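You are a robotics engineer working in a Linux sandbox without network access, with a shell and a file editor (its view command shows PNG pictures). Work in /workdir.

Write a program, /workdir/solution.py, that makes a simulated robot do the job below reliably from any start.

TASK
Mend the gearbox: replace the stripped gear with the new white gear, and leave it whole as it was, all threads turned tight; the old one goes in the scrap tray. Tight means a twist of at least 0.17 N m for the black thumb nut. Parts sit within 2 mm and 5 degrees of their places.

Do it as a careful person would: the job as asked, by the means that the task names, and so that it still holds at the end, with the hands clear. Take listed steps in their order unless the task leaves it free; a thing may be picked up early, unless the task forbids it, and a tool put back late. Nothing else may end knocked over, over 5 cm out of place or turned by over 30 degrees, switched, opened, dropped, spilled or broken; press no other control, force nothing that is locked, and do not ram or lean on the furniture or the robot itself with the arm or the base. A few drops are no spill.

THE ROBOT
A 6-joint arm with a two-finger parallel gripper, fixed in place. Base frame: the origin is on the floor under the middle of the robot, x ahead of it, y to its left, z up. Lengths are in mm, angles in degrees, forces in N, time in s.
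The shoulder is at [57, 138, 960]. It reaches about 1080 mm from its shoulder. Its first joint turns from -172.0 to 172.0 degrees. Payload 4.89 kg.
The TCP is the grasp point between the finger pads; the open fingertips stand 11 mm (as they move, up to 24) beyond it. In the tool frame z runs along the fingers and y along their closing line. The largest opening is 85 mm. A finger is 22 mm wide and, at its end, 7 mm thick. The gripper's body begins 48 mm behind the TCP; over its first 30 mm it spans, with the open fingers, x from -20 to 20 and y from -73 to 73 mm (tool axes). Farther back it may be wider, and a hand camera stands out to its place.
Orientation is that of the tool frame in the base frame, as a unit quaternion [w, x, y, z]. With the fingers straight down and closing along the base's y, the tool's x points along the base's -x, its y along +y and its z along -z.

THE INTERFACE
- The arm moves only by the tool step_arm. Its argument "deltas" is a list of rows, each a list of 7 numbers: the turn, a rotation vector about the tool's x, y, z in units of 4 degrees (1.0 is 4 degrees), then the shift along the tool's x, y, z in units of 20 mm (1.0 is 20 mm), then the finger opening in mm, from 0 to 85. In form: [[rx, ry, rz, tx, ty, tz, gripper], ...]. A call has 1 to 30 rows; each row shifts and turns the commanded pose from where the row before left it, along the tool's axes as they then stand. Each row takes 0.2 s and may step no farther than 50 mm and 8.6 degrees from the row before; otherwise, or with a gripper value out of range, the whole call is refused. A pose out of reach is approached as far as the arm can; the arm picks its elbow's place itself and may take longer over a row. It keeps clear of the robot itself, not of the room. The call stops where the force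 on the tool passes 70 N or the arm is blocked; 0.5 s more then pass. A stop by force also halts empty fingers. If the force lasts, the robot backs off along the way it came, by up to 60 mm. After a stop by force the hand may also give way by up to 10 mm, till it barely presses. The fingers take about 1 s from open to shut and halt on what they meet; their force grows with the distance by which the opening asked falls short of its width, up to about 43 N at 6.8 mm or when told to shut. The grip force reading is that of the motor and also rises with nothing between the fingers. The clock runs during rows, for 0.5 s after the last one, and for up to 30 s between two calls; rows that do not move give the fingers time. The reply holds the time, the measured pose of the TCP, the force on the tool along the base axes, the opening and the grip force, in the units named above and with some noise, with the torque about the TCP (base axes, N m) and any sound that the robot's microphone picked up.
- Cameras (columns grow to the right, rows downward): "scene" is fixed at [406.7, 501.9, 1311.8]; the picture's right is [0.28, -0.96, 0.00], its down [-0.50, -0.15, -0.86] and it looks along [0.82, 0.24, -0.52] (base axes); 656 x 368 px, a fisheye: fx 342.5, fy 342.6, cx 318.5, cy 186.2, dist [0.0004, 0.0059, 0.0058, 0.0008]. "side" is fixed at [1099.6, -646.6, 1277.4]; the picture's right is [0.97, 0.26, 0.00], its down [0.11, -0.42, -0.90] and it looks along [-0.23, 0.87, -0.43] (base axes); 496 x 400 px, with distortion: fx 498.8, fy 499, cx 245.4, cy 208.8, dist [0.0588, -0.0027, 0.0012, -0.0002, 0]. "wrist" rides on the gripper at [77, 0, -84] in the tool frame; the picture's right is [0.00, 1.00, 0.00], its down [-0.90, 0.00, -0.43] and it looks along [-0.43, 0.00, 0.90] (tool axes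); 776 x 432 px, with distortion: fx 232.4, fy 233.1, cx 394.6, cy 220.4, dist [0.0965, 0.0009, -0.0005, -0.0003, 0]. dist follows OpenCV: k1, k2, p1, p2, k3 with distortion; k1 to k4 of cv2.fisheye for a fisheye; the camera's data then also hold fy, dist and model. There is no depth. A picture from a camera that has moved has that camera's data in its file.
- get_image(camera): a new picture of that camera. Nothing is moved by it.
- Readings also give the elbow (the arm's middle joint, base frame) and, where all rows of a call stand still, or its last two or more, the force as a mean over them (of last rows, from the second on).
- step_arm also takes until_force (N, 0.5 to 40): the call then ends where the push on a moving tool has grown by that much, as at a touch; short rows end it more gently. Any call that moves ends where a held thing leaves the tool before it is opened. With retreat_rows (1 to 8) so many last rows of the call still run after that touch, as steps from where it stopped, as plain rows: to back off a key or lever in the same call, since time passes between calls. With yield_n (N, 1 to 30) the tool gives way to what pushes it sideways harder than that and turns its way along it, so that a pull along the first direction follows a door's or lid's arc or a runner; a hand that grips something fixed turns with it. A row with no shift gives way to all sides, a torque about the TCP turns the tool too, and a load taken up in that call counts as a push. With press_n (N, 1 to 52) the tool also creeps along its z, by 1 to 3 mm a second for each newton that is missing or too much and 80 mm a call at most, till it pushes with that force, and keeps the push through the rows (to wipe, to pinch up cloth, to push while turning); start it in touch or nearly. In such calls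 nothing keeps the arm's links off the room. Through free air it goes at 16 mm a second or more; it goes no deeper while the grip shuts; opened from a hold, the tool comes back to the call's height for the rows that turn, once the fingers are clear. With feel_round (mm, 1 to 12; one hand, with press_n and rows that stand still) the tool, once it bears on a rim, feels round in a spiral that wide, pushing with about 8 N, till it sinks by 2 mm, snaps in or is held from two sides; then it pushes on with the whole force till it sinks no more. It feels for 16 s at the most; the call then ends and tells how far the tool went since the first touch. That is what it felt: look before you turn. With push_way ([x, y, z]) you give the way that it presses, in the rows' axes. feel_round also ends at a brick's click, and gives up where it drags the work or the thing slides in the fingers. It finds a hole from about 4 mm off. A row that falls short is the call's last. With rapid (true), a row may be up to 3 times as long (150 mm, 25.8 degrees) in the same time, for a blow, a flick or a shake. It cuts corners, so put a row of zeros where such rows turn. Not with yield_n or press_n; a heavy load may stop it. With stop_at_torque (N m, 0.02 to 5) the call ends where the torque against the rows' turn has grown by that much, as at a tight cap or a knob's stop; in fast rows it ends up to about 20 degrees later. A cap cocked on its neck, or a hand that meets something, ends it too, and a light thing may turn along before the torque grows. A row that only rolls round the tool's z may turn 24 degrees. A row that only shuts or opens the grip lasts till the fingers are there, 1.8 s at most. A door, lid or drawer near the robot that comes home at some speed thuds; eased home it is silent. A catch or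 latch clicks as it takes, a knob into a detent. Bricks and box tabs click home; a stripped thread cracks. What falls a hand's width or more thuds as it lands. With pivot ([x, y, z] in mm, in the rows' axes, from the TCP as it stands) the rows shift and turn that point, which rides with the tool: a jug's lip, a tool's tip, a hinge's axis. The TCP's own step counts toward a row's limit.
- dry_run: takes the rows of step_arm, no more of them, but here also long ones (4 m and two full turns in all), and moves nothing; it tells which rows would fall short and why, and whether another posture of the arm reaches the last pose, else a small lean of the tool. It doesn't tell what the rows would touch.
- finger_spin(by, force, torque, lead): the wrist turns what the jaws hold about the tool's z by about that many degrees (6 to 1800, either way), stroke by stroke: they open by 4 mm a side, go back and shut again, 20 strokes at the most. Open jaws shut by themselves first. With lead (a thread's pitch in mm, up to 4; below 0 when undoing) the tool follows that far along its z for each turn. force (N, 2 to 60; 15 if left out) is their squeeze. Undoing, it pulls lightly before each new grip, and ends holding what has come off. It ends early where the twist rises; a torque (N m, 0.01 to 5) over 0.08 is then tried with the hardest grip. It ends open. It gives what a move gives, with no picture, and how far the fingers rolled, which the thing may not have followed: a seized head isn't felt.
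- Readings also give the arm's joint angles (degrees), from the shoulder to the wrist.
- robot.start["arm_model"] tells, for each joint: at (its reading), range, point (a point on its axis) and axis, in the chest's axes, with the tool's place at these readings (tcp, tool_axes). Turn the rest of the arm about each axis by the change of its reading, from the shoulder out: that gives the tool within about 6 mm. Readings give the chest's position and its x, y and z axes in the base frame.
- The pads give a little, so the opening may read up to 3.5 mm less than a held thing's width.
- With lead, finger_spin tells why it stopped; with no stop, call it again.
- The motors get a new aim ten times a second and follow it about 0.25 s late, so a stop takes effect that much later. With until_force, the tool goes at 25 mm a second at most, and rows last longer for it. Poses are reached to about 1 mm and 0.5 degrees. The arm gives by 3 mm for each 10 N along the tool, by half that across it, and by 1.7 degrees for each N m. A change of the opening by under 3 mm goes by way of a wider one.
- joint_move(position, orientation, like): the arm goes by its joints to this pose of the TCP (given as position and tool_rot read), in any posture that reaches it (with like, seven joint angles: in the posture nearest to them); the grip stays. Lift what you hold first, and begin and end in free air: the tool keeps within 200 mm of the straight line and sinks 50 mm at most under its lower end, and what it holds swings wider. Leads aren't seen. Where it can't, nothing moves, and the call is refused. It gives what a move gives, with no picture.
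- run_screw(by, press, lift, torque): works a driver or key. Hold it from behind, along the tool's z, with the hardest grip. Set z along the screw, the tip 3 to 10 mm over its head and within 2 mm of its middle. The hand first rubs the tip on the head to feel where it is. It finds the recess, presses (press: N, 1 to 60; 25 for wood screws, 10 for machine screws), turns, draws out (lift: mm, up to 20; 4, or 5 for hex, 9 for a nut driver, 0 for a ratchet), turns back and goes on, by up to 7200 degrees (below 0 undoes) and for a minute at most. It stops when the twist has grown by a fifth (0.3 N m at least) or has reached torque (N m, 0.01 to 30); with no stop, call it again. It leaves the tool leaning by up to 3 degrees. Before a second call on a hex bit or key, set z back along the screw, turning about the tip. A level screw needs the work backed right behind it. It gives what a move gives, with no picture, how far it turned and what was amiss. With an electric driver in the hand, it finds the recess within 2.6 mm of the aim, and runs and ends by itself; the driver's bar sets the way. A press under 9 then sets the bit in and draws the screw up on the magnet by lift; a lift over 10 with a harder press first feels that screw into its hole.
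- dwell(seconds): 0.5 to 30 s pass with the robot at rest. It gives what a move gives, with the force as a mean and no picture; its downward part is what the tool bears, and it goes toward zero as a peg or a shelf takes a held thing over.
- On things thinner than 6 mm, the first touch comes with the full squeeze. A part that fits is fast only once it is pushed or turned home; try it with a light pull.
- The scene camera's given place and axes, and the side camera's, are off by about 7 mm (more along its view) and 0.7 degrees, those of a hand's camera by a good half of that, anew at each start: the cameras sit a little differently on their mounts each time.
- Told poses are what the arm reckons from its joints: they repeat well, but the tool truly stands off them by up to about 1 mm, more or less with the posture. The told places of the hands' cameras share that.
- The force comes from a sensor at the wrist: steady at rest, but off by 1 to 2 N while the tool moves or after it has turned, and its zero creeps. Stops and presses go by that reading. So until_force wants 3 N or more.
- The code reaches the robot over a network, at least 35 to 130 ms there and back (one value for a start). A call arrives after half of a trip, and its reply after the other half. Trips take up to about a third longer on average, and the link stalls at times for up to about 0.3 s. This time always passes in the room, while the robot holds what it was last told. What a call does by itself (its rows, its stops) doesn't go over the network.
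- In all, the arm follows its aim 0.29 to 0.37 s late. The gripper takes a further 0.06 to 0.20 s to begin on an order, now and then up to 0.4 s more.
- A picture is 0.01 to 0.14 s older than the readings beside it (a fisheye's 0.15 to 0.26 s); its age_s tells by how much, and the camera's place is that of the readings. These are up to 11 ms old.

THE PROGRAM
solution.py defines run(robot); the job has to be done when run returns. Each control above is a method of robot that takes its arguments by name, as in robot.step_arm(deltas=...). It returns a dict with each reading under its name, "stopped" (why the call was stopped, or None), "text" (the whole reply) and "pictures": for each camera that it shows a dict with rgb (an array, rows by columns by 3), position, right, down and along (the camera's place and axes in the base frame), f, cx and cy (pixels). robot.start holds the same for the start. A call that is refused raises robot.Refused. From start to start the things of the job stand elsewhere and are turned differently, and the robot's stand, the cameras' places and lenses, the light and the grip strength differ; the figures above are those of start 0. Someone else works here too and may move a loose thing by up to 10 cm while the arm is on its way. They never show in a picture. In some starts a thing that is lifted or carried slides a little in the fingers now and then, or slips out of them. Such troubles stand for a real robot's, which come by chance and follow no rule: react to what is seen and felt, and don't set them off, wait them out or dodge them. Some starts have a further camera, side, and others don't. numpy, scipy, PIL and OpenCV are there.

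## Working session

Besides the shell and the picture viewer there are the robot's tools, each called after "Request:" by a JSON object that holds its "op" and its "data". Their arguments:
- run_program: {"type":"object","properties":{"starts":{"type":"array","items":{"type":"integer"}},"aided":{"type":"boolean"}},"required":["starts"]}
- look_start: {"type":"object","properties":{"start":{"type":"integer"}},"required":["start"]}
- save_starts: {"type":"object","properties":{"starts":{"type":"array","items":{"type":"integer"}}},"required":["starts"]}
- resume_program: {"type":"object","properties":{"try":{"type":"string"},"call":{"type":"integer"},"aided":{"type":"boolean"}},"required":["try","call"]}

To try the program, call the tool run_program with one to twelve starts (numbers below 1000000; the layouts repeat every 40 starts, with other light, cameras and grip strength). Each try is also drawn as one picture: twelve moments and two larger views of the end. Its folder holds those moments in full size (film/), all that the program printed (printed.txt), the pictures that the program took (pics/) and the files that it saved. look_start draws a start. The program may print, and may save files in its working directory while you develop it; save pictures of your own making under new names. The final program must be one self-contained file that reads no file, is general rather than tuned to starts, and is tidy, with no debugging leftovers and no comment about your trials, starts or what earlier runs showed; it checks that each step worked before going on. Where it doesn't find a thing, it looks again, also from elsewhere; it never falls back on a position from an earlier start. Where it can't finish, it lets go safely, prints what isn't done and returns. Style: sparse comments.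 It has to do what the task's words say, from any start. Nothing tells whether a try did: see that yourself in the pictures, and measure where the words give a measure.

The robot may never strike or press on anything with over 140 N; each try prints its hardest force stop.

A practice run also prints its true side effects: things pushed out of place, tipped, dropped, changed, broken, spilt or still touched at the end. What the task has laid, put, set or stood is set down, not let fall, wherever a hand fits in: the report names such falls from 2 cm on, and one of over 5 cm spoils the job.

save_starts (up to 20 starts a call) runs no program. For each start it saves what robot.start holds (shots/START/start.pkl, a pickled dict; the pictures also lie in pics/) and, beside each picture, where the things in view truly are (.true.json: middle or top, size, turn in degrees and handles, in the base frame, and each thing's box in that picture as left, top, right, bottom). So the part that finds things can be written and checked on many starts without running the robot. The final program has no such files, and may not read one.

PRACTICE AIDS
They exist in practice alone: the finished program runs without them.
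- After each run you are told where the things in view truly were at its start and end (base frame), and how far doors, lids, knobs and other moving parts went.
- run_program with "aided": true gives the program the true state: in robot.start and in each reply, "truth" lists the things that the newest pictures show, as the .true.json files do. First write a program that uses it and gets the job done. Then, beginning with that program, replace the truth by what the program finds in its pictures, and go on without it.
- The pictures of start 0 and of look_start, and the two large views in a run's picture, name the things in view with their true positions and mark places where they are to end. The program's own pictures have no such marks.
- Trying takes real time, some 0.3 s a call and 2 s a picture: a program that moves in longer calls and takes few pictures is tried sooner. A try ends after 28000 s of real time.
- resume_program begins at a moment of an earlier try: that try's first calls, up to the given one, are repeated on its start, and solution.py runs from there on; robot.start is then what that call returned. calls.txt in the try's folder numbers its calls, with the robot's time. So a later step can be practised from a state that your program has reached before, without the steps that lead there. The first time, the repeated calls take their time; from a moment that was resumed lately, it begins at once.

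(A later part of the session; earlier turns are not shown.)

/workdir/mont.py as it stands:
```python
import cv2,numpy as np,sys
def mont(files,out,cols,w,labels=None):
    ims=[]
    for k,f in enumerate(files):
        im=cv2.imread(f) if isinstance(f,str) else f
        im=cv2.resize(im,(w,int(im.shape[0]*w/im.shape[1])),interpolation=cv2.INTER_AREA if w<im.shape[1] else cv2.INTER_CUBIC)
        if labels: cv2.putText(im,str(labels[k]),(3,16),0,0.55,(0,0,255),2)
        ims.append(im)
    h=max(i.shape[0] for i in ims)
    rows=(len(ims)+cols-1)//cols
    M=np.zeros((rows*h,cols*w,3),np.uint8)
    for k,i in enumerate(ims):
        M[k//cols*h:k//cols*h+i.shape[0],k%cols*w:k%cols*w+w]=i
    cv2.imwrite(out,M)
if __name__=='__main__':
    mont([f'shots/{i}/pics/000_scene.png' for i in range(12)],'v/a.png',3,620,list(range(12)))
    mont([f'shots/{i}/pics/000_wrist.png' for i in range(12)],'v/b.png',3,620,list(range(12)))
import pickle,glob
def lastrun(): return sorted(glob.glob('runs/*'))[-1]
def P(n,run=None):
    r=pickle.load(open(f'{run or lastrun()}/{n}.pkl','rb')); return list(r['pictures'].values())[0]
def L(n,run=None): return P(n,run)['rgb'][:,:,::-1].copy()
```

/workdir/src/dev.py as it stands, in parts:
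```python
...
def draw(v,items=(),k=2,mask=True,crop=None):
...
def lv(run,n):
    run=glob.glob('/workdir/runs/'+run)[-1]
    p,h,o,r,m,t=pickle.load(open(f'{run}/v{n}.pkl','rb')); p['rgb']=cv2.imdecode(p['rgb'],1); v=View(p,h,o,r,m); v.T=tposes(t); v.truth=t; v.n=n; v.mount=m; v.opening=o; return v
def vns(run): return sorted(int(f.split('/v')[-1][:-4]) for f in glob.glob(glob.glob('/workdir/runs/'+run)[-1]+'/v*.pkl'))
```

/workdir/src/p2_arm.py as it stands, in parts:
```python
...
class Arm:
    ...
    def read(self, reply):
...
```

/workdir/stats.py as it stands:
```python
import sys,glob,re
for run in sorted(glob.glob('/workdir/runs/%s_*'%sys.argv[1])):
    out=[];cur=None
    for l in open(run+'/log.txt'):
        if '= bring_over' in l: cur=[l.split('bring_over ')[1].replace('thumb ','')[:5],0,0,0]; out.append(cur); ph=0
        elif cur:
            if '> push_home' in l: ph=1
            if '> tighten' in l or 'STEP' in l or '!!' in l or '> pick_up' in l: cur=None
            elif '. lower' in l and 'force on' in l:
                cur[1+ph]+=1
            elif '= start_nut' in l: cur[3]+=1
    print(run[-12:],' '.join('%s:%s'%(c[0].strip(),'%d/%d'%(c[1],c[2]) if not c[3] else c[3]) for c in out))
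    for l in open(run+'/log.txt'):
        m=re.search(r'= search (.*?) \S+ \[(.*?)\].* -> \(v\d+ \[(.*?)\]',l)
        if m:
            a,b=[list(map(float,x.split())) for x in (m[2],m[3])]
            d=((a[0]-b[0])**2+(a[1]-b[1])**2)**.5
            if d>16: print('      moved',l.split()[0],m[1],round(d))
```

Request:
{"op": "run_program", "data": {"starts": [13,16,18,19,20,21,22,23,24,25,26,27], "aided": true}}

```text
start 13: the program ran to its end; ended at 793 s after 447 calls; force stops 0; side effects: none; picture: runs/017_start13/film.png
truly, at the start (base frame, mm): gearbox frame middle [661.0, 419.0, 788.0], turned -53.0 degrees; gearbox cover middle [661.0, 419.0, 824.0], turned -53.0 degrees; white gear middle [460.0, 661.0, 768.0], turned -96.0 degrees; blue gear middle [667.0, 410.0, 805.0], turned -53.0 degrees; green gear middle [688.0, 383.0, 809.0], turned -53.0 degrees; black thumb nut middle [610.0, 487.0, 826.0], turned -53.0 degrees; black thumb nut middle [712.0, 351.0, 826.0], turned -53.0 degrees; stripped gear middle [648.0, 439.0, 801.0], turned -53.0 degrees; tray scrap top [798.0, 256.0, 754.0], turned -50.0 degrees; spares tray middle [502.0, 655.0, 754.0], turned -46.0 degrees
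truly, at the end (base frame, mm): gearbox frame middle [661.0, 419.0, 788.0], turned -54.0 degrees; gearbox cover middle [661.0, 419.0, 824.0], turned -54.0 degrees; white gear middle [647.0, 438.0, 801.0], turned -54.0 degrees; blue gear middle [667.0, 410.0, 805.0], turned -54.0 degrees; green gear middle [688.0, 382.0, 809.0], turned -38.0 degrees; black thumb nut middle [610.0, 488.0, 826.0], turned 113.0 degrees; black thumb nut middle [711.0, 351.0, 826.0], turned 119.0 degrees; stripped gear middle [800.0, 256.0, 768.0], turned 0.0 degrees; tray scrap top [798.0, 256.0, 754.0], turned -50.0 degrees; white knight middle [818.0, 589.0, 770.0], turned 59.0 degrees; white queen middle [840.0, 569.0, 772.0], turned -33.0 degrees; white bishop middle [829.0, 579.0, 771.0], turned -16.0 degrees; white rook middle [808.0, 601.0, 770.0], turned -16.0 degrees; white king middle [851.0, 557.0, 773.0], turned -45.0 degrees; white bishop middle [862.0, 546.0, 771.0], turned -19.0 degrees; white knight middle [873.0, 535.0, 770.0], turned 49.0 degrees
truly, parts that move: carton lid turns from 0 (shut) to 150 (open) degrees: -0 at the start, -0 to -0 on the way, -0 at the end; far chessboard half turns from 180 (shut) to 0 (open) degrees: -0 at the start, -0 to -0 on the way, -0 at the end
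end 447 793.3

start 16: the program ran to its end; ended at 276 s after 139 calls; force stops 0; side effects: none; picture: runs/017_start16/film.png
truly, at the start (base frame, mm): gearbox frame middle [703.0, 479.0, 788.0], turned -44.0 degrees; gearbox cover middle [703.0, 479.0, 824.0], turned -44.0 degrees; white gear middle [817.0, 575.0, 764.0], turned 141.0 degrees; blue gear middle [711.0, 471.0, 805.0], turned -44.0 degrees; green gear middle [736.0, 447.0, 809.0], turned -44.0 degrees; black thumb nut middle [641.0, 537.0, 826.0], turned -44.0 degrees; black thumb nut middle [764.0, 420.0, 826.0], turned -44.0 degrees; stripped gear middle [687.0, 496.0, 801.0], turned -44.0 degrees; tray scrap top [904.0, 363.0, 754.0], turned -42.0 degrees
truly, at the end (base frame, mm): gearbox frame middle [533.0, 660.0, 794.0], turned 165.0 degrees; gearbox cover middle [533.0, 660.0, 830.0], turned 165.0 degrees; white gear middle [817.0, 575.0, 764.0], turned 141.0 degrees; blue gear middle [522.0, 663.0, 811.0], turned 166.0 degrees; green gear middle [489.0, 671.0, 815.0], turned 164.0 degrees; black thumb nut middle [557.0, 573.0, 756.0], turned -141.0 degrees; black thumb nut middle [451.0, 682.0, 837.0], turned -122.0 degrees; stripped gear middle [555.0, 652.0, 807.0], turned 165.0 degrees; tray scrap top [918.0, 348.0, 754.0], turned -38.0 degrees; spares tray middle [563.0, 750.0, 754.0], turned -56.0 degrees; carton lid middle [759.0, 936.0, 833.0], turned to -0.0 degrees (shut 0.0, open 150.0); white carton middle [755.0, 940.0, 791.0], turned -45.0 degrees
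truly, parts that move: clock lever turns from -4 (shut) to 4 (open) degrees: 3.5 at the start, 3.5 to 3.5 on the way, 3.5 at the end; carton lid turns from 0 (shut) to 150 (open) degrees: -0 at the start, -0 to -0 on the way, -0 at the end
137 Stuck there's no free place on the desk@park:1069 (right thumb nut)
Stopped: there's no free place on the desk. Not done: take off the right thumb nut; take off the cover; take off the green gear; take off the blue gear; scrap the stripped gear; fit the white gear; fit the blue gear; fit the green gear; fit the cover; fit the right thumb nut; fit the left thumb nut; check the finished work
138 Lost @park:1065 (right thumb nut)
139 Lost @withdraw:1217 ()
The part in the hand couldn't be set down.
end 139 276.4

start 18: the program ran to its end; ended at 598 s after 325 calls; force stops 0; side effects: gb gear0 is still touched; picture: runs/017_start18/film.png
truly, at the start (base frame, mm): gearbox frame middle [717.0, 443.0, 788.0], turned -36.0 degrees; gearbox cover middle [717.0, 443.0, 824.0], turned -36.0 degrees; white gear middle [838.0, 498.0, 764.0], turned -119.0 degrees; blue gear middle [726.0, 436.0, 805.0], turned -36.0 degrees; green gear middle [754.0, 416.0, 809.0], turned -36.0 degrees; black thumb nut middle [648.0, 492.0, 826.0], turned -36.0 degrees; black thumb nut middle [786.0, 393.0, 826.0], turned -36.0 degrees; stripped gear middle [699.0, 458.0, 801.0], turned -36.0 degrees; tray scrap top [876.0, 320.0, 754.0], turned -58.0 degrees
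truly, at the end (base frame, mm): gearbox frame middle [717.0, 443.0, 788.0], turned -36.0 degrees; gearbox cover middle [447.0, 755.0, 757.0], turned -6.0 degrees; white gear middle [231.0, 655.0, 1018.0], turned -79.0 degrees; blue gear middle [407.0, 689.0, 760.0], turned -95.0 degrees; green gear middle [317.0, 831.0, 756.0], turned -95.0 degrees; black thumb nut middle [486.0, 685.0, 756.0], turned -78.0 degrees; black thumb nut middle [702.0, 566.0, 756.0], turned -129.0 degrees; stripped gear middle [873.0, 318.0, 768.0], turned 90.0 degrees; tray scrap top [876.0, 320.0, 754.0], turned -58.0 degrees
truly, parts that move: carton lid turns from 0 (shut) to 150 (open) degrees: -0 at the start, -0 to -0 on the way, -0 at the end; clock lever turns from -4 (shut) to 4 (open) degrees: 3.5 at the start, 3.5 to 3.5 on the way, 3.5 at the end
228 Askew @pick_up:1034 (white gear)
276 Stuck there's no free place on the desk@park:1069 (white gear)
Stopped: there's no free place on the desk. Not done: fit the white gear; fit the blue gear; fit the green gear; fit the cover; fit the right thumb nut; fit the left thumb nut; check the finished work
324 Stuck there's no free place on the desk@park:1069 (white gear)
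The part in the hand couldn't be set down.
end 325 598.3

start 19: the program ran to its end; ended at 904 s after 494 calls; force stops 0; side effects: none; picture: runs/017_start19/film.png
truly, at the start (base frame, mm): gearbox frame middle [648.0, 371.0, 788.0], turned -80.0 degrees; gearbox cover middle [648.0, 371.0, 824.0], turned -80.0 degrees; white gear middle [487.0, 520.0, 768.0], turned 118.0 degrees; blue gear middle [650.0, 360.0, 805.0], turned -80.0 degrees; green gear middle [656.0, 326.0, 809.0], turned -80.0 degrees; black thumb nut middle [633.0, 454.0, 826.0], turned -80.0 degrees; black thumb nut middle [664.0, 287.0, 826.0], turned -80.0 degrees; stripped gear middle [646.0, 394.0, 801.0], turned -80.0 degrees; tray scrap top [785.0, 214.0, 754.0], turned -104.0 degrees; spares tray middle [513.0, 552.0, 754.0], turned -55.0 degrees
truly, at the end (base frame, mm): gearbox frame middle [648.0, 371.0, 788.0], turned -79.0 degrees; gearbox cover middle [648.0, 371.0, 824.0], turned -79.0 degrees; white gear middle [643.0, 394.0, 801.0], turned 100.0 degrees; blue gear middle [650.0, 360.0, 805.0], turned -80.0 degrees; green gear middle [656.0, 326.0, 809.0], turned -64.0 degrees; black thumb nut middle [632.0, 455.0, 826.0], turned 86.0 degrees; black thumb nut middle [663.0, 287.0, 826.0], turned 179.0 degrees; stripped gear middle [784.0, 214.0, 768.0], turned 65.0 degrees; tray scrap top [785.0, 214.0, 754.0], turned -104.0 degrees; white knight middle [818.0, 519.0, 770.0], turned 59.0 degrees; white rook middle [808.0, 530.0, 770.0], turned -16.0 degrees; white queen middle [840.0, 498.0, 772.0], turned -33.0 degrees; white bishop middle [829.0, 509.0, 771.0], turned -16.0 degrees; white king middle [851.0, 486.0, 773.0], turned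 -45.0 degrees; scrap tray middle [785.0, 214.0, 760.0], turned -104.0 degrees; white bishop middle [862.0, 476.0, 771.0], turned -19.0 degrees
truly, parts that move: carton lid turns from 0 (shut) to 150 (open) degrees: -0 at the start, -0 to -0 on the way, -0 at the end
311 Askew @bring_over:1094 (right thumb nut)
329 Askew @bring_over:1094 (right thumb nut)
end 494 903.5

start 20: the program ran to its end; ended at 982 s after 535 calls; force stops 0; side effects: none; picture: runs/017_start20/film.png
truly, at the start (base frame, mm): gearbox frame middle [706.0, 461.0, 788.0], turned -28.0 degrees; gearbox cover middle [706.0, 461.0, 824.0], turned -28.0 degrees; white gear middle [622.0, 646.0, 768.0], turned 86.0 degrees; blue gear middle [716.0, 456.0, 805.0], turned -28.0 degrees; green gear middle [746.0, 440.0, 809.0], turned -28.0 degrees; black thumb nut middle [631.0, 501.0, 826.0], turned -28.0 degrees; black thumb nut middle [781.0, 422.0, 826.0], turned -28.0 degrees; stripped gear middle [686.0, 474.0, 801.0], turned -28.0 degrees; tray scrap top [893.0, 354.0, 754.0], turned -55.0 degrees; spares tray middle [573.0, 643.0, 754.0], turned -51.0 degrees
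truly, at the end (base frame, mm): gearbox frame middle [706.0, 461.0, 788.0], turned -28.0 degrees; gearbox cover middle [706.0, 461.0, 824.0], turned -28.0 degrees; white gear middle [685.0, 472.0, 801.0], turned 1.0 degrees; blue gear middle [716.0, 456.0, 805.0], turned -25.0 degrees; green gear middle [746.0, 440.0, 809.0], turned 45.0 degrees; black thumb nut middle [631.0, 501.0, 826.0], turned 124.0 degrees; black thumb nut middle [781.0, 421.0, 826.0], turned 113.0 degrees; stripped gear middle [888.0, 353.0, 768.0], turned 75.0 degrees; tray scrap top [893.0, 354.0, 754.0], turned -55.0 degrees; spares tray middle [573.0, 643.0, 754.0], turned -51.0 degrees; scrap tray middle [893.0, 354.0, 760.0], turned -55.0 degrees; white knight middle [889.0, 661.0, 770.0], turned 59.0 degrees; white rook middle [878.0, 672.0, 770.0], turned -16.0 degrees; white bishop middle [900.0, 651.0, 771.0], turned -16.0 degrees; white queen middle [910.0, 640.0, 772.0], turned -33.0 degrees; white king middle [921.0, 628.0, 773.0], turned -45.0 degrees
truly, parts that move: carton lid turns from 0 (shut) to 150 (open) degrees: -0 at the start, -0 to -0 on the way, -0 at the end
343 Askew @fit_part:1126 (cover)
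end 535 982.3

start 21: the program ran to its end; ended at 855 s after 464 calls; force stops 0; side effects: none; picture: runs/017_start21/film.png
truly, at the start (base frame, mm): gearbox frame middle [694.0, 602.0, 788.0], turned -61.0 degrees; gearbox cover middle [694.0, 602.0, 824.0], turned -61.0 degrees; white gear middle [503.0, 806.0, 768.0], turned -179.0 degrees; blue gear middle [699.0, 592.0, 805.0], turned -61.0 degrees; green gear middle [716.0, 562.0, 809.0], turned -61.0 degrees; black thumb nut middle [652.0, 676.0, 826.0], turned -61.0 degrees; black thumb nut middle [735.0, 528.0, 826.0], turned -61.0 degrees; stripped gear middle [684.0, 623.0, 801.0], turned -61.0 degrees; tray scrap top [798.0, 400.0, 754.0], turned -73.0 degrees
truly, at the end (base frame, mm): gearbox frame middle [693.0, 601.0, 788.0], turned -61.0 degrees; gearbox cover middle [694.0, 601.0, 824.0], turned -61.0 degrees; white gear middle [682.0, 621.0, 801.0], turned -90.0 degrees; blue gear middle [699.0, 592.0, 805.0], turned 11.0 degrees; green gear middle [716.0, 561.0, 809.0], turned -61.0 degrees; black thumb nut middle [652.0, 675.0, 826.0], turned 94.0 degrees; black thumb nut middle [735.0, 527.0, 826.0], turned 103.0 degrees; stripped gear middle [796.0, 400.0, 768.0], turned 90.0 degrees; tray scrap top [798.0, 400.0, 754.0], turned -73.0 degrees; white knight middle [818.0, 731.0, 770.0], turned 59.0 degrees; white queen middle [840.0, 710.0, 772.0], turned -33.0 degrees; white bishop middle [829.0, 721.0, 771.0], turned -16.0 degrees; white rook middle [808.0, 742.0, 770.0], turned -16.0 degrees; white king middle [851.0, 699.0, 773.0], turned -45.0 degrees; white bishop middle [862.0, 688.0, 771.0], turned -19.0 degrees; white knight middle [873.0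, 677.0, 770.0], turned 49.0 degrees
truly, parts that move: clock lever turns from -4 (shut) to 4 (open) degrees: 3.5 at the start, 3.5 to 3.5 on the way, 3.5 at the end; carton lid turns from 0 (shut) to 150 (open) degrees: -0 at the start, -0 to -0 on the way, -0 at the end
203 Askew @pick_up:1034 (white gear)
end 464 855.2

start 22: the program ran to its end; ended at 831 s after 481 calls; force stops 0; side effects: none; picture: runs/017_start22/film.png
truly, at the start (base frame, mm): gearbox frame middle [726.0, 438.0, 788.0], turned -50.0 degrees; gearbox cover middle [726.0, 438.0, 824.0], turned -50.0 degrees; white gear middle [454.0, 653.0, 768.0], turned 0.0 degrees; blue gear middle [734.0, 430.0, 805.0], turned -50.0 degrees; green gear middle [756.0, 403.0, 809.0], turned -50.0 degrees; black thumb nut middle [672.0, 504.0, 826.0], turned -50.0 degrees; black thumb nut middle [781.0, 373.0, 826.0], turned -50.0 degrees; stripped gear middle [713.0, 458.0, 801.0], turned -50.0 degrees; tray scrap top [844.0, 265.0, 754.0], turned -51.0 degrees
truly, at the end (base frame, mm): gearbox frame middle [727.0, 438.0, 788.0], turned -50.0 degrees; gearbox cover middle [727.0, 438.0, 824.0], turned -50.0 degrees; white gear middle [712.0, 456.0, 801.0], turned 24.0 degrees; blue gear middle [734.0, 430.0, 805.0], turned -52.0 degrees; green gear middle [756.0, 403.0, 809.0], turned -66.0 degrees; black thumb nut middle [673.0, 504.0, 826.0], turned 99.0 degrees; black thumb nut middle [782.0, 373.0, 826.0], turned 114.0 degrees; stripped gear middle [846.0, 267.0, 768.0], turned -15.0 degrees; tray scrap top [844.0, 265.0, 754.0], turned -51.0 degrees; white king middle [886.0, 593.0, 773.0], turned -45.0 degrees; white queen middle [875.0, 604.0, 772.0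], turned -33.0 degrees; white bishop middle [897.0, 582.0, 771.0], turned -19.0 degrees; white knight middle [908.0, 571.0, 770.0], turned 49.0 degrees; white bishop middle [865.0, 615.0, 771.0], turned -16.0 degrees; white rook middle [919.0, 560.0, 770.0], turned -53.0 degrees; white knight middle [853.0, 625.0, 770.0], turned 59.0 degrees
truly, parts that move: carton lid turns from 0 (shut) to 150 (open) degrees: -0 at the start, -0 to -0 on the way, -0 at the end; far chessboard half turns from 180 (shut) to 0 (open) degrees: -0 at the start, -0 to -0 on the way, -0 at the end; clock lever turns from -4 (shut) to 4 (open) degrees: 3.5 at the start, 3.5 to 3.5 on the way, 3.5 at the end
211 Askew @bring_over:1094 (white gear)
end 481 830.9

start 23: the program ran to its end; ended at 868 s after 464 calls; force stops 0; side effects: none; picture: runs/017_start23/film.png
truly, at the start (base frame, mm): gearbox frame middle [788.0, 393.0, 788.0], turned -69.0 degrees; gearbox cover middle [788.0, 393.0, 824.0], turned -69.0 degrees; white gear middle [726.0, 603.0, 768.0], turned 0.0 degrees; blue gear middle [792.0, 382.0, 805.0], turned -69.0 degrees; green gear middle [804.0, 350.0, 809.0], turned -69.0 degrees; black thumb nut middle [757.0, 472.0, 826.0], turned -69.0 degrees; black thumb nut middle [819.0, 314.0, 826.0], turned -69.0 degrees; stripped gear middle [781.0, 415.0, 801.0], turned -69.0 degrees; tray scrap top [946.0, 282.0, 754.0], turned -44.0 degrees
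truly, at the end (base frame, mm): gearbox frame middle [787.0, 393.0, 788.0], turned -69.0 degrees; gearbox cover middle [788.0, 393.0, 824.0], turned -69.0 degrees; white gear middle [779.0, 415.0, 801.0], turned -69.0 degrees; blue gear middle [791.0, 383.0, 805.0], turned -69.0 degrees; green gear middle [804.0, 350.0, 809.0], turned -24.0 degrees; black thumb nut middle [757.0, 472.0, 826.0], turned 109.0 degrees; black thumb nut middle [818.0, 314.0, 826.0], turned 105.0 degrees; stripped gear middle [928.0, 277.0, 768.0], turned 17.0 degrees; tray scrap top [946.0, 282.0, 754.0], turned -44.0 degrees; scrap tray middle [946.0, 282.0, 760.0], turned -44.0 degrees; white queen middle [981.0, 569.0, 772.0], turned -33.0 degrees; white king middle [992.0, 558.0, 773.0], turned -45.0 degrees; white bishop middle [970.0, 580.0, 771.0], turned -16.0 degrees; white knight middle [959.0, 590.0, 770.0], turned 59.0 degrees; white bishop middle [1003.0, 547.0, 771.0], turned -19.0 degrees; white rook middle [949.0, 601.0, 770.0], turned -16.0 degrees
truly, parts that move: carton lid turns from 0 (shut) to 150 (open) degrees: -0 at the start, -0 to -0 on the way, -0 at the end; clock start and pause key slides from 0 (shut) to 2 (open) mm: -0 at the start, -0 to -0 on the way, -0 at the end
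end 464 868.5

start 24: the program ran to its end; ended at 827 s after 459 calls; force stops 0; side effects: none; picture: runs/017_start24/film.png
truly, at the start (base frame, mm): gearbox frame middle [705.0, 548.0, 788.0], turned -72.0 degrees; gearbox cover middle [705.0, 548.0, 824.0], turned -72.0 degrees; white gear middle [490.0, 702.0, 768.0], turned 134.0 degrees; blue gear middle [708.0, 538.0, 805.0], turned -72.0 degrees; green gear middle [719.0, 505.0, 809.0], turned -72.0 degrees; black thumb nut middle [678.0, 629.0, 826.0], turned -72.0 degrees; black thumb nut middle [731.0, 468.0, 826.0], turned -72.0 degrees; stripped gear middle [699.0, 571.0, 801.0], turned -72.0 degrees; tray scrap top [798.0, 352.0, 754.0], turned -35.0 degrees
truly, at the end (base frame, mm): gearbox frame middle [704.0, 549.0, 788.0], turned -72.0 degrees; gearbox cover middle [704.0, 548.0, 824.0], turned -73.0 degrees; white gear middle [697.0, 571.0, 801.0], turned 108.0 degrees; blue gear middle [707.0, 538.0, 805.0], turned 105.0 degrees; green gear middle [718.0, 505.0, 809.0], turned -42.0 degrees; black thumb nut middle [678.0, 630.0, 826.0], turned 69.0 degrees; black thumb nut middle [729.0, 468.0, 826.0], turned 89.0 degrees; stripped gear middle [798.0, 354.0, 768.0], turned 75.0 degrees; tray scrap top [798.0, 352.0, 754.0], turned -35.0 degrees; white queen middle [840.0, 639.0, 772.0], turned -33.0 degrees; white knight middle [818.0, 660.0, 770.0], turned 59.0 degrees; white bishop middle [829.0, 650.0, 771.0], turned -16.0 degrees; white rook middle [808.0, 671.0, 770.0], turned -16.0 degrees; white king middle [851.0, 628.0, 773.0], turned -45.0 degrees; white bishop middle [862.0, 617.0, 771.0], turned -19.0 degrees; white knight middle [873.0,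 606.0, 770.0], turned 49.0 degrees
truly, parts that move: carton lid turns from 0 (shut) to 150 (open) degrees: -0 at the start, -0 to -0 on the way, -0 at the end; clock start and pause key slides from 0 (shut) to 2 (open) mm: -0 at the start, -0 to -0 on the way, -0 at the end; clock lever turns from -4 (shut) to 4 (open) degrees: 3.5 at the start, 3.5 to 3.5 on the way, 3.5 at the end; far chessboard half turns from 180 (shut) to 0 (open) degrees: -0 at the start, -0 to -0 on the way, -0 at the end
end 459 827.2

start 25: the program ran to its end; ended at 856 s after 511 calls; force stops 0; side effects: none; picture: runs/017_start25/film.png
truly, at the start (base frame, mm): gearbox frame middle [661.0, 483.0, 788.0], turned -75.0 degrees; gearbox cover middle [661.0, 483.0, 824.0], turned -75.0 degrees; white gear middle [509.0, 605.0, 768.0], turned -6.0 degrees; blue gear middle [664.0, 472.0, 805.0], turned -75.0 degrees; green gear middle [673.0, 439.0, 809.0], turned -75.0 degrees; black thumb nut middle [639.0, 565.0, 826.0], turned -75.0 degrees; black thumb nut middle [683.0, 401.0, 826.0], turned -75.0 degrees; stripped gear middle [657.0, 506.0, 801.0], turned -75.0 degrees; tray scrap top [770.0, 321.0, 754.0], turned -38.0 degrees; scrap tray middle [770.0, 321.0, 760.0], turned -38.0 degrees
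truly, at the end (base frame, mm): gearbox frame middle [661.0, 484.0, 788.0], turned -75.0 degrees; gearbox cover middle [661.0, 483.0, 824.0], turned -75.0 degrees; white gear middle [655.0, 506.0, 801.0], turned -76.0 degrees; blue gear middle [664.0, 473.0, 805.0], turned -74.0 degrees; green gear middle [673.0, 440.0, 809.0], turned -47.0 degrees; black thumb nut middle [639.0, 566.0, 826.0], turned 109.0 degrees; black thumb nut middle [683.0, 401.0, 826.0], turned 79.0 degrees; stripped gear middle [770.0, 321.0, 768.0], turned 76.0 degrees; tray scrap top [770.0, 321.0, 754.0], turned -38.0 degrees; white queen middle [804.0, 604.0, 772.0], turned -33.0 degrees; white king middle [816.0, 593.0, 773.0], turned -45.0 degrees; white bishop middle [794.0, 615.0, 771.0], turned -16.0 degrees; white knight middle [783.0, 625.0, 770.0], turned 59.0 degrees; white bishop middle [827.0, 582.0, 771.0], turned -19.0 degrees; white knight middle [838.0, 571.0, 770.0], turned 49.0 degrees; white rook middle [772.0, 636.0, 770.0], turned -16.0 degrees
truly, parts that move: carton lid turns from 0 (shut) to 150 (open) degrees: -0 at the start, -0 to -0 on the way, -0 at the end; clock start and pause key slides from 0 (shut) to 2 (open) mm: -0 at the start, -0 to -0 on the way, -0 at the end; clock lever turns from -4 (shut) to 4 (open) degrees: 3.5 at the start, 3.5 to 3.5 on the way, 3.5 at the end
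214 Askew @bring_over:1094 (white gear)
end 511 855.6

start 26: the program ran to its end; ended at 99 s after 59 calls; force stops 0; side effects: none; picture: runs/017_start26/film.png
truly, at the start (base frame, mm): gearbox frame middle [666.0, 491.0, 788.0], turned -43.0 degrees; gearbox cover middle [666.0, 491.0, 824.0], turned -43.0 degrees; white gear middle [722.0, 599.0, 764.0], turned -133.0 degrees; blue gear middle [674.0, 483.0, 805.0], turned -43.0 degrees; green gear middle [699.0, 460.0, 809.0], turned -43.0 degrees; black thumb nut middle [604.0, 549.0, 826.0], turned -43.0 degrees; black thumb nut middle [728.0, 433.0, 826.0], turned -43.0 degrees; stripped gear middle [650.0, 508.0, 801.0], turned -43.0 degrees; tray scrap top [799.0, 278.0, 754.0], turned -55.0 degrees
truly, at the end (base frame, mm): gearbox frame middle [666.0, 491.0, 788.0], turned -43.0 degrees; gearbox cover middle [666.0, 491.0, 824.0], turned -43.0 degrees; white gear middle [722.0, 599.0, 764.0], turned -133.0 degrees; blue gear middle [674.0, 483.0, 805.0], turned -43.0 degrees; green gear middle [699.0, 460.0, 809.0], turned -43.0 degrees; black thumb nut middle [604.0, 549.0, 826.0], turned -43.0 degrees; black thumb nut middle [728.0, 433.0, 826.0], turned -43.0 degrees; stripped gear middle [650.0, 508.0, 801.0], turned -43.0 degrees; tray scrap top [799.0, 278.0, 754.0], turned -55.0 degrees; spares tray middle [486.0, 708.0, 754.0], turned -33.0 degrees
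truly, parts that move: carton lid turns from 0 (shut) to 150 (open) degrees: -0 at the start, -0 to -0 on the way, -0 at the end; clock start and pause key slides from 0 (shut) to 2 (open) mm: -0 at the start, -0 to -0 on the way, -0 at the end; clock lever turns from -4 (shut) to 4 (open) degrees: 3.5 at the start, 3.5 to 3.5 on the way, 3.5 at the end
58 Stuck the gearbox is nowhere in sight@search:828 (gearbox)
Stopped: the gearbox is nowhere in sight. Not done: find the gearbox, the scrap tray and the white gear; take off the left thumb nut; take off the right thumb nut; take off the cover; take off the green gear; take off the blue gear; scrap the stripped gear; fit the white gear; fit the blue gear; fit the green gear; fit the cover; fit the right thumb nut; fit the left thumb nut; check the finished work
end 59 98.8

start 27: the program ran to its end; ended at 895 s after 530 calls; force stops 0; side effects: none; picture: runs/017_start27/film.png
truly, at the start (base frame, mm): gearbox frame middle [569.0, 412.0, 788.0], turned -17.0 degrees; gearbox cover middle [569.0, 412.0, 824.0], turned -17.0 degrees; white gear middle [412.0, 548.0, 768.0], turned -134.0 degrees; blue gear middle [580.0, 408.0, 805.0], turned -17.0 degrees; green gear middle [613.0, 398.0, 809.0], turned -17.0 degrees; black thumb nut middle [488.0, 437.0, 826.0], turned -17.0 degrees; black thumb nut middle [650.0, 386.0, 826.0], turned -17.0 degrees; stripped gear middle [548.0, 421.0, 801.0], turned -17.0 degrees; tray scrap top [727.0, 282.0, 754.0], turned -72.0 degrees; spares tray middle [417.0, 590.0, 754.0], turned -52.0 degrees
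truly, at the end (base frame, mm): gearbox frame middle [569.0, 412.0, 788.0], turned -18.0 degrees; gearbox cover middle [569.0, 412.0, 824.0], turned -18.0 degrees; white gear middle [547.0, 419.0, 801.0], turned -123.0 degrees; blue gear middle [580.0, 409.0, 805.0], turned -17.0 degrees; green gear middle [612.0, 398.0, 809.0], turned -5.0 degrees; black thumb nut middle [488.0, 438.0, 826.0], turned 142.0 degrees; black thumb nut middle [650.0, 386.0, 826.0], turned 146.0 degrees; stripped gear middle [726.0, 281.0, 768.0], turned 135.0 degrees; tray scrap top [727.0, 282.0, 754.0], turned -72.0 degrees; white rook middle [737.0, 601.0, 770.0], turned -16.0 degrees; white knight middle [747.0, 589.0, 770.0], turned 59.0 degrees; white bishop middle [759.0, 579.0, 771.0], turned -16.0 degrees; white queen middle [769.0, 569.0, 772.0], turned -33.0 degrees; spares tray middle [417.0, 590.0, 754.0], turned -52.0 degrees; white king middle [780.0, 557.0, 773.0], turned -45.0 degrees; scrap tray middle [727.0, 282.0, 760.0], turned -72.0 degrees
truly, parts that move: carton lid turns from 0 (shut) to 150 (open) degrees: -0 at the start, -0 to -0 on the way, -0 at the end; clock start and pause key slides from 0 (shut) to 2 (open) mm: -0 at the start, -0 to -0 on the way, -0 at the end; clock lever turns from -4 (shut) to 4 (open) degrees: 3.5 at the start, 3.5 to 3.5 on the way, 3.5 at the end
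290 Lost @pick_up:1028 (cover)
341 Askew @fit_part:1126 (cover)
end 530 894.5
```

```bash
cd /workdir; python stats.py 017; awk '$1>=84 && $1<=124' runs/017_start16/log.txt | grep -v '= fit ' | cut -c1-140
```

```text
/017_start13 white:0/1 blue:0/1 green:0/1 cover:0/1 right:1 left:1
/017_start16 
/017_start18 
/017_start19 white:0/1 blue:0/1 green:0/1 cover:0/1 right:1 left:1
/017_start20 white:0/1 blue:0/1 green:0/1 cover:3/12 cover:0/1 right:1 left:1
/017_start21 white:0/1 blue:0/1 green:1/1 cover:0/1 right:1 left:1
/017_start22 white:0/1 blue:0/1 green:0/1 cover:0/1 right:1 left:1
/017_start23 white:0/1 blue:0/1 green:0/1 cover:0/1 right:1 left:1
/017_start24 white:0/4 blue:0/1 green:0/1 cover:0/1 right:1 left:1
/017_start25 white:2/4 blue:0/1 green:0/2 cover:0/1 right:1 left:1
/017_start26 
/017_start27 white:0/1 blue:0/1 green:0/4 cover:0/12 cover:0/1 right:1 left:1
      moved 296 cover 63
84 162       . lower 21 (556.70 573.00 785.00) q6 127.20 F [-0.6, 0.1, 0.4] T [-0.04, -0.09, 0.0] o 23.60 37.00  
85 165       . lower 17 (556.70 572.70 777.00) q6 127.20 F [0.6, 0.2, 0.3] T [0.01, 0.07, 0.0] o 23.60 36.30 row 10: the force on the tool c
86 166       . grip 1 (556.70 572.70 777.00) q6 127.20 F [0.15, -0.05, -0.01] T [0.01, -0.01, 0.02] o 37.60 0.10  
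87 168       . level 5 (557.10 572.20 886.00) q6 127.10 F [0.1, 0.0, -0.3] T [0.0, 0.01, -0.03] o 37.60 0.10  
87 168   = set_down left thumb nut 750.00 5 -> True
87 168   = park left thumb nut -> True
87 168 STEP 2
87 168 > transfer right thumb nut park
87 168 > take_out right thumb nut
88 171       . go 12 (728.80 505.50 885.90) q6 -18.50 F [-2.72, 10.74, 2.74] T [-1.68, -0.37, -0.02] o 37.60 0.00  
89 171    TRUE gearbox frame (702.0, 479.0, 750.0, -43.0, 0)
89 171    TRUE gearbox cover (702.0, 479.0, 817.0, -43.0, 0)
89 171    TRUE blue gear (710.0, 471.0, 795.0, -43.0, 0)
89 171    TRUE green gear (735.0, 447.0, 803.0, -43.0, 0)
89 171    TRUE black thumb nut (557.0, 573.0, 750.0, -141.0, 0)
89 171    TRUE black thumb nut (764.0, 420.0, 820.0, -43.0, 0)
89 171    TRUE stripped gear (687.0, 496.0, 787.0, -43.0, 0)
89 171   = track_frame -> v89
90 174       . go 8 (763.50 419.70 872.20) q6 64.90 F [-0.9, 3.2, 1.0] T [-0.48, -0.13, -0.01] o 37.60 0.00  
91 174   = frame_stands v91 -> True
92 176       . roll 5 (763.80 419.30 872.00) q6 168.20 F [0.6, -2.6, -1.0] T [0.41, 0.09, 0.01] o 37.60 0.00  
93 177       . lower 2 (763.90 419.30 864.90) q6 168.00 F [0.3, 0.3, 0.2] T [-0.06, 0.06, 0.0] o 37.60 0.10  
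94 178       . settle 2 (763.70 420.00 864.90) q6 167.90 F [0.4, -0.1, 0.2] T [-0.01, 0.04, -0.01] o 37.60 0.10  
95 179       . settle 2 (763.80 421.10 864.60) q6 168.20 F [-0.3, 0.0, 0.4] T [-0.02, -0.04, 0.0] o 37.60 0.10  
96 180       . settle 2 (763.80 421.00 864.70) q6 167.60 F [0.5, 0.4, 0.2] T [-0.07, 0.06, -0.01] o 37.60 0.00  
97 182       . lower 6 (763.90 421.10 846.90) q6 167.60 F [0.0, 0.0, 0.5] T [0.0, -0.01, 0.01] o 37.60 0.10  
98 184       . grip 1 (764.20 420.70 847.00) q6 167.60 F [0.59, -0.8, 0.16] T [-0.08, -0.1, 0.01] o 23.20 37.10  
98 184 > unscrew right thumb nut
99 188       . roll 15 (764.10 420.60 847.70) q6 -168.10 F [-4.1, 19.2, 5.7] T [-2.84, -0.55, -0.09] o 23.20 36.80  
100 189       . grip 1 (764.10 420.60 847.70) q6 -168.10 F [-5.14, 19.46, 5.29] T [-2.92, -0.72, -0.05] o 33.20 0.00  
101 193       . regrip_nut 16 (764.00 421.40 847.60) q6 168.50 F [0.2, -0.1, 0.0] T [0.01, 0.02, -0.01] o 33.20 0.10  
102 195       . grip 1 (764.30 421.00 847.70) q6 168.40 F [0.81, -0.97, -0.04] T [-0.18, -0.06, 0.02] o 23.60 37.50  
103 198       . roll 15 (764.30 420.80 848.70) q6 -168.20 F [-4.5, 16.2, 5.8] T [-2.76, -0.73, -0.09] o 23.60 36.70  
104 201       . grip 1 (764.20 420.70 848.70) q6 -168.40 F [-5.23, 19.3, 5.32] T [-2.95, -0.74, -0.06] o 33.20 0.10  
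105 204       . regrip_nut 16 (763.90 420.80 848.20) q6 168.60 F [-0.2, -0.3, -0.4] T [0.04, -0.04, 0.0] o 33.60 0.10  
106 206       . grip 1 (764.00 420.80 848.30) q6 168.50 F [0.16, -0.2, -0.05] T [0.04, 0.04, -0.01] o 24.00 36.60  
107 210       . roll 15 (764.00 420.70 849.00) q6 -168.30 F [-5.3, 18.9, 4.8] T [-2.86, -0.71, -0.08] o 24.00 36.70  
108 211       . grip 1 (764.00 420.60 849.10) q6 -168.40 F [-5.22, 19.43, 5.06] T [-2.93, -0.64, -0.04] o 32.80 0.20  
109 215       . regrip_nut 16 (763.80 421.50 849.10) q6 168.50 F [0.2, -0.2, -0.1] T [0.01, 0.01, 0.0] o 32.80 0.00  
110 217       . grip 1 (764.10 420.90 849.40) q6 168.50 F [0.78, -0.99, -0.1] T [-0.02, -0.01, 0.0] o 24.00 36.60  
111 220       . roll 15 (764.30 421.00 850.00) q6 -168.00 F [-5.0, 19.0, 5.3] T [-2.93, -0.75, -0.05] o 24.00 36.30  
112 222       . grip 1 (764.30 421.00 850.00) q6 -168.00 F [-5.42, 19.47, 5.28] T [-2.99, -0.74, -0.06] o 32.80 0.20  
113 226       . regrip_nut 16 (764.30 421.30 850.20) q6 167.80 F [0.4, -0.4, 0.1] T [0.06, 0.06, 0.0] o 32.80 0.10  
114 228       . grip 1 (764.40 421.20 849.50) q6 167.70 F [0.35, -0.34, 0.08] T [0.01, -0.01, -0.02] o 23.60 36.80  
115 231       . roll 15 (764.30 420.70 850.20) q6 -168.10 F [-1.8, 18.3, 5.2] T [-2.66, -0.71, -0.11] o 23.60 36.90  
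116 233       . grip 1 (764.10 421.10 850.90) q6 -168.20 F [-4.64, 19.01, 4.82] T [-2.93, -0.7, -0.06] o 33.60 0.00  
117 237       . regrip_nut 16 (764.20 421.20 850.90) q6 168.40 F [0.1, -0.4, -0.2] T [0.07, 0.01, 0.02] o 33.60 0.00  
118 238       . grip 1 (764.40 421.00 850.00) q6 168.40 F [0.25, -0.58, -0.02] T [0.07, 0.05, -0.01] o 23.20 36.50  
119 242       . roll 15 (764.80 420.70 850.60) q6 -168.10 F [-4.2, 17.8, 5.0] T [-3.04, -0.77, -0.07] o 23.20 36.70  
120 244       . feel 5 (764.80 420.70 850.70) q6 -168.20 F [-4.05, 17.69, 5.59] T [-3.04, -0.74, -0.05] o 23.20 37.00  
121 245       . feel 5 (764.80 420.90 850.80) q6 -168.20 F [-3.71, 17.47, 3.71] T [-3.03, -0.71, -0.04] o 23.20 36.40  
122 247       . feel 5 (764.80 420.90 850.80) q6 -168.20 F [-3.53, 17.38, 3.58] T [-3.01, -0.77, -0.03] o 23.20 36.50  
123 249       . feel 5 (764.20 420.70 851.80) q6 -168.10 F [-2.92, 17.99, 3.04] T [-3.1, -0.84, -0.08] o 23.20 36.70  
123 249   = on_thread 4.82 4 -> False
124 250       . take_out 2 (763.10 421.40 858.80) q6 -167.90 F [-2.5, 0.9, -8.7] T [-0.2, -0.19, -0.01] o 23.20 37.00  
```

```bash
cd /workdir; grep -v '      \. \|TRUE\|S48' runs/017_start26/log.txt | cut -c1-140 | head -30; cat > /tmp/t15.py <<'E'
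exec(open('/workdir/src/dev.py').read())
r='017_start26'; ns=vns(r)[:6]; p=np.array([666,491,750,-43.])
mont([draw(lv(r,n),[],1,False) for n in ns[2:]],'v/a.png',2,776,ns[2:])
E
python /tmp/t15.py
```

```text
0 0 STEP 0
2 4   = fit (v2) S280 [672.9 485.4 750.  315. ] -> ([666.36 486.41 760.48 316.75] 0.90)
4 7   = fit (v4) S280 [667.4 486.1 750.  318. ] -> ([665.46 487.12 759.88 316.63] 0.97)
6 10   = fit (v6) S280 [667.7 488.4 750.  315. ] -> ([666.22 487.19 758.32 317.02] 0.85)
8 14   = fit (v8) S280 [663.5 496.2 750.  318. ] -> ([664.79 489.02 755.52 316.57] 0.90)
8 14 > search gearbox spot_frame [665.46 487.12 750.   316.63] 40
12 21   = fit (v12) S280 [668.46 490.12 750.   318.  ] -> ([665.53 487.42 758.08 316.63] 0.90)
16 26   = fit (v16) S280 [668.46 487.12 750.   315.  ] -> ([665.75 487.05 758.9  316.7 ] 0.92)
20 32   = fit (v20) S280 [668.46 490.12 750.   315.  ] -> ([666.27 487.16 758.26 316.75] 0.85)
24 39   = fit (v24) S280 [672.7 484.9 750.  315. ] -> ([666.17 486.63 760.79 316.7 ] 0.92)
28 46   = fit (v28) S280 [667.3 485.8 750.  315. ] -> ([665.65 487.07 759.68 316.6 ] 0.96)
32 52   = fit (v32) S280 [666.6 491.4 750.  318. ] -> ([666.05 487.64 758.23 317.06] 0.89)
32 52   = fit (v32) S280 [657.6 482.4 750.  306. ] -> ([659.31 484.3  751.4  308.26] 0.52)
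36 59   = fit (v36) S280 [665.9 493.4 750.  318. ] -> ([664.52 489.18 755.42 316.61] 0.96)
42 71   = fit (v42) S280 [670.1 494.6 750.  318. ] -> ([666.44 488.39 756.87 317.15] 0.94)
42 71   = fit (v42) S280 [661.1 485.6 750.  309. ] -> ([663.01 485.41 754.34 311.85] 0.60)
46 77   = fit (v46) S280 [667.4 487.7 750.  315. ] -> ([664.89 487.95 757.02 316.49] 0.92)
50 84   = fit (v50) S280 [673.  486.4 750.  315. ] -> ([666.64 486.34 760.61 316.86] 0.94)
50 84   = fit (v50) S280 [679.  498.4 750.  327. ] -> ([667.17 488.21 761.88 319.14] 0.75)
58 97 !! Stuck the gearbox is nowhere in sight@search:828 (gearbox)
```

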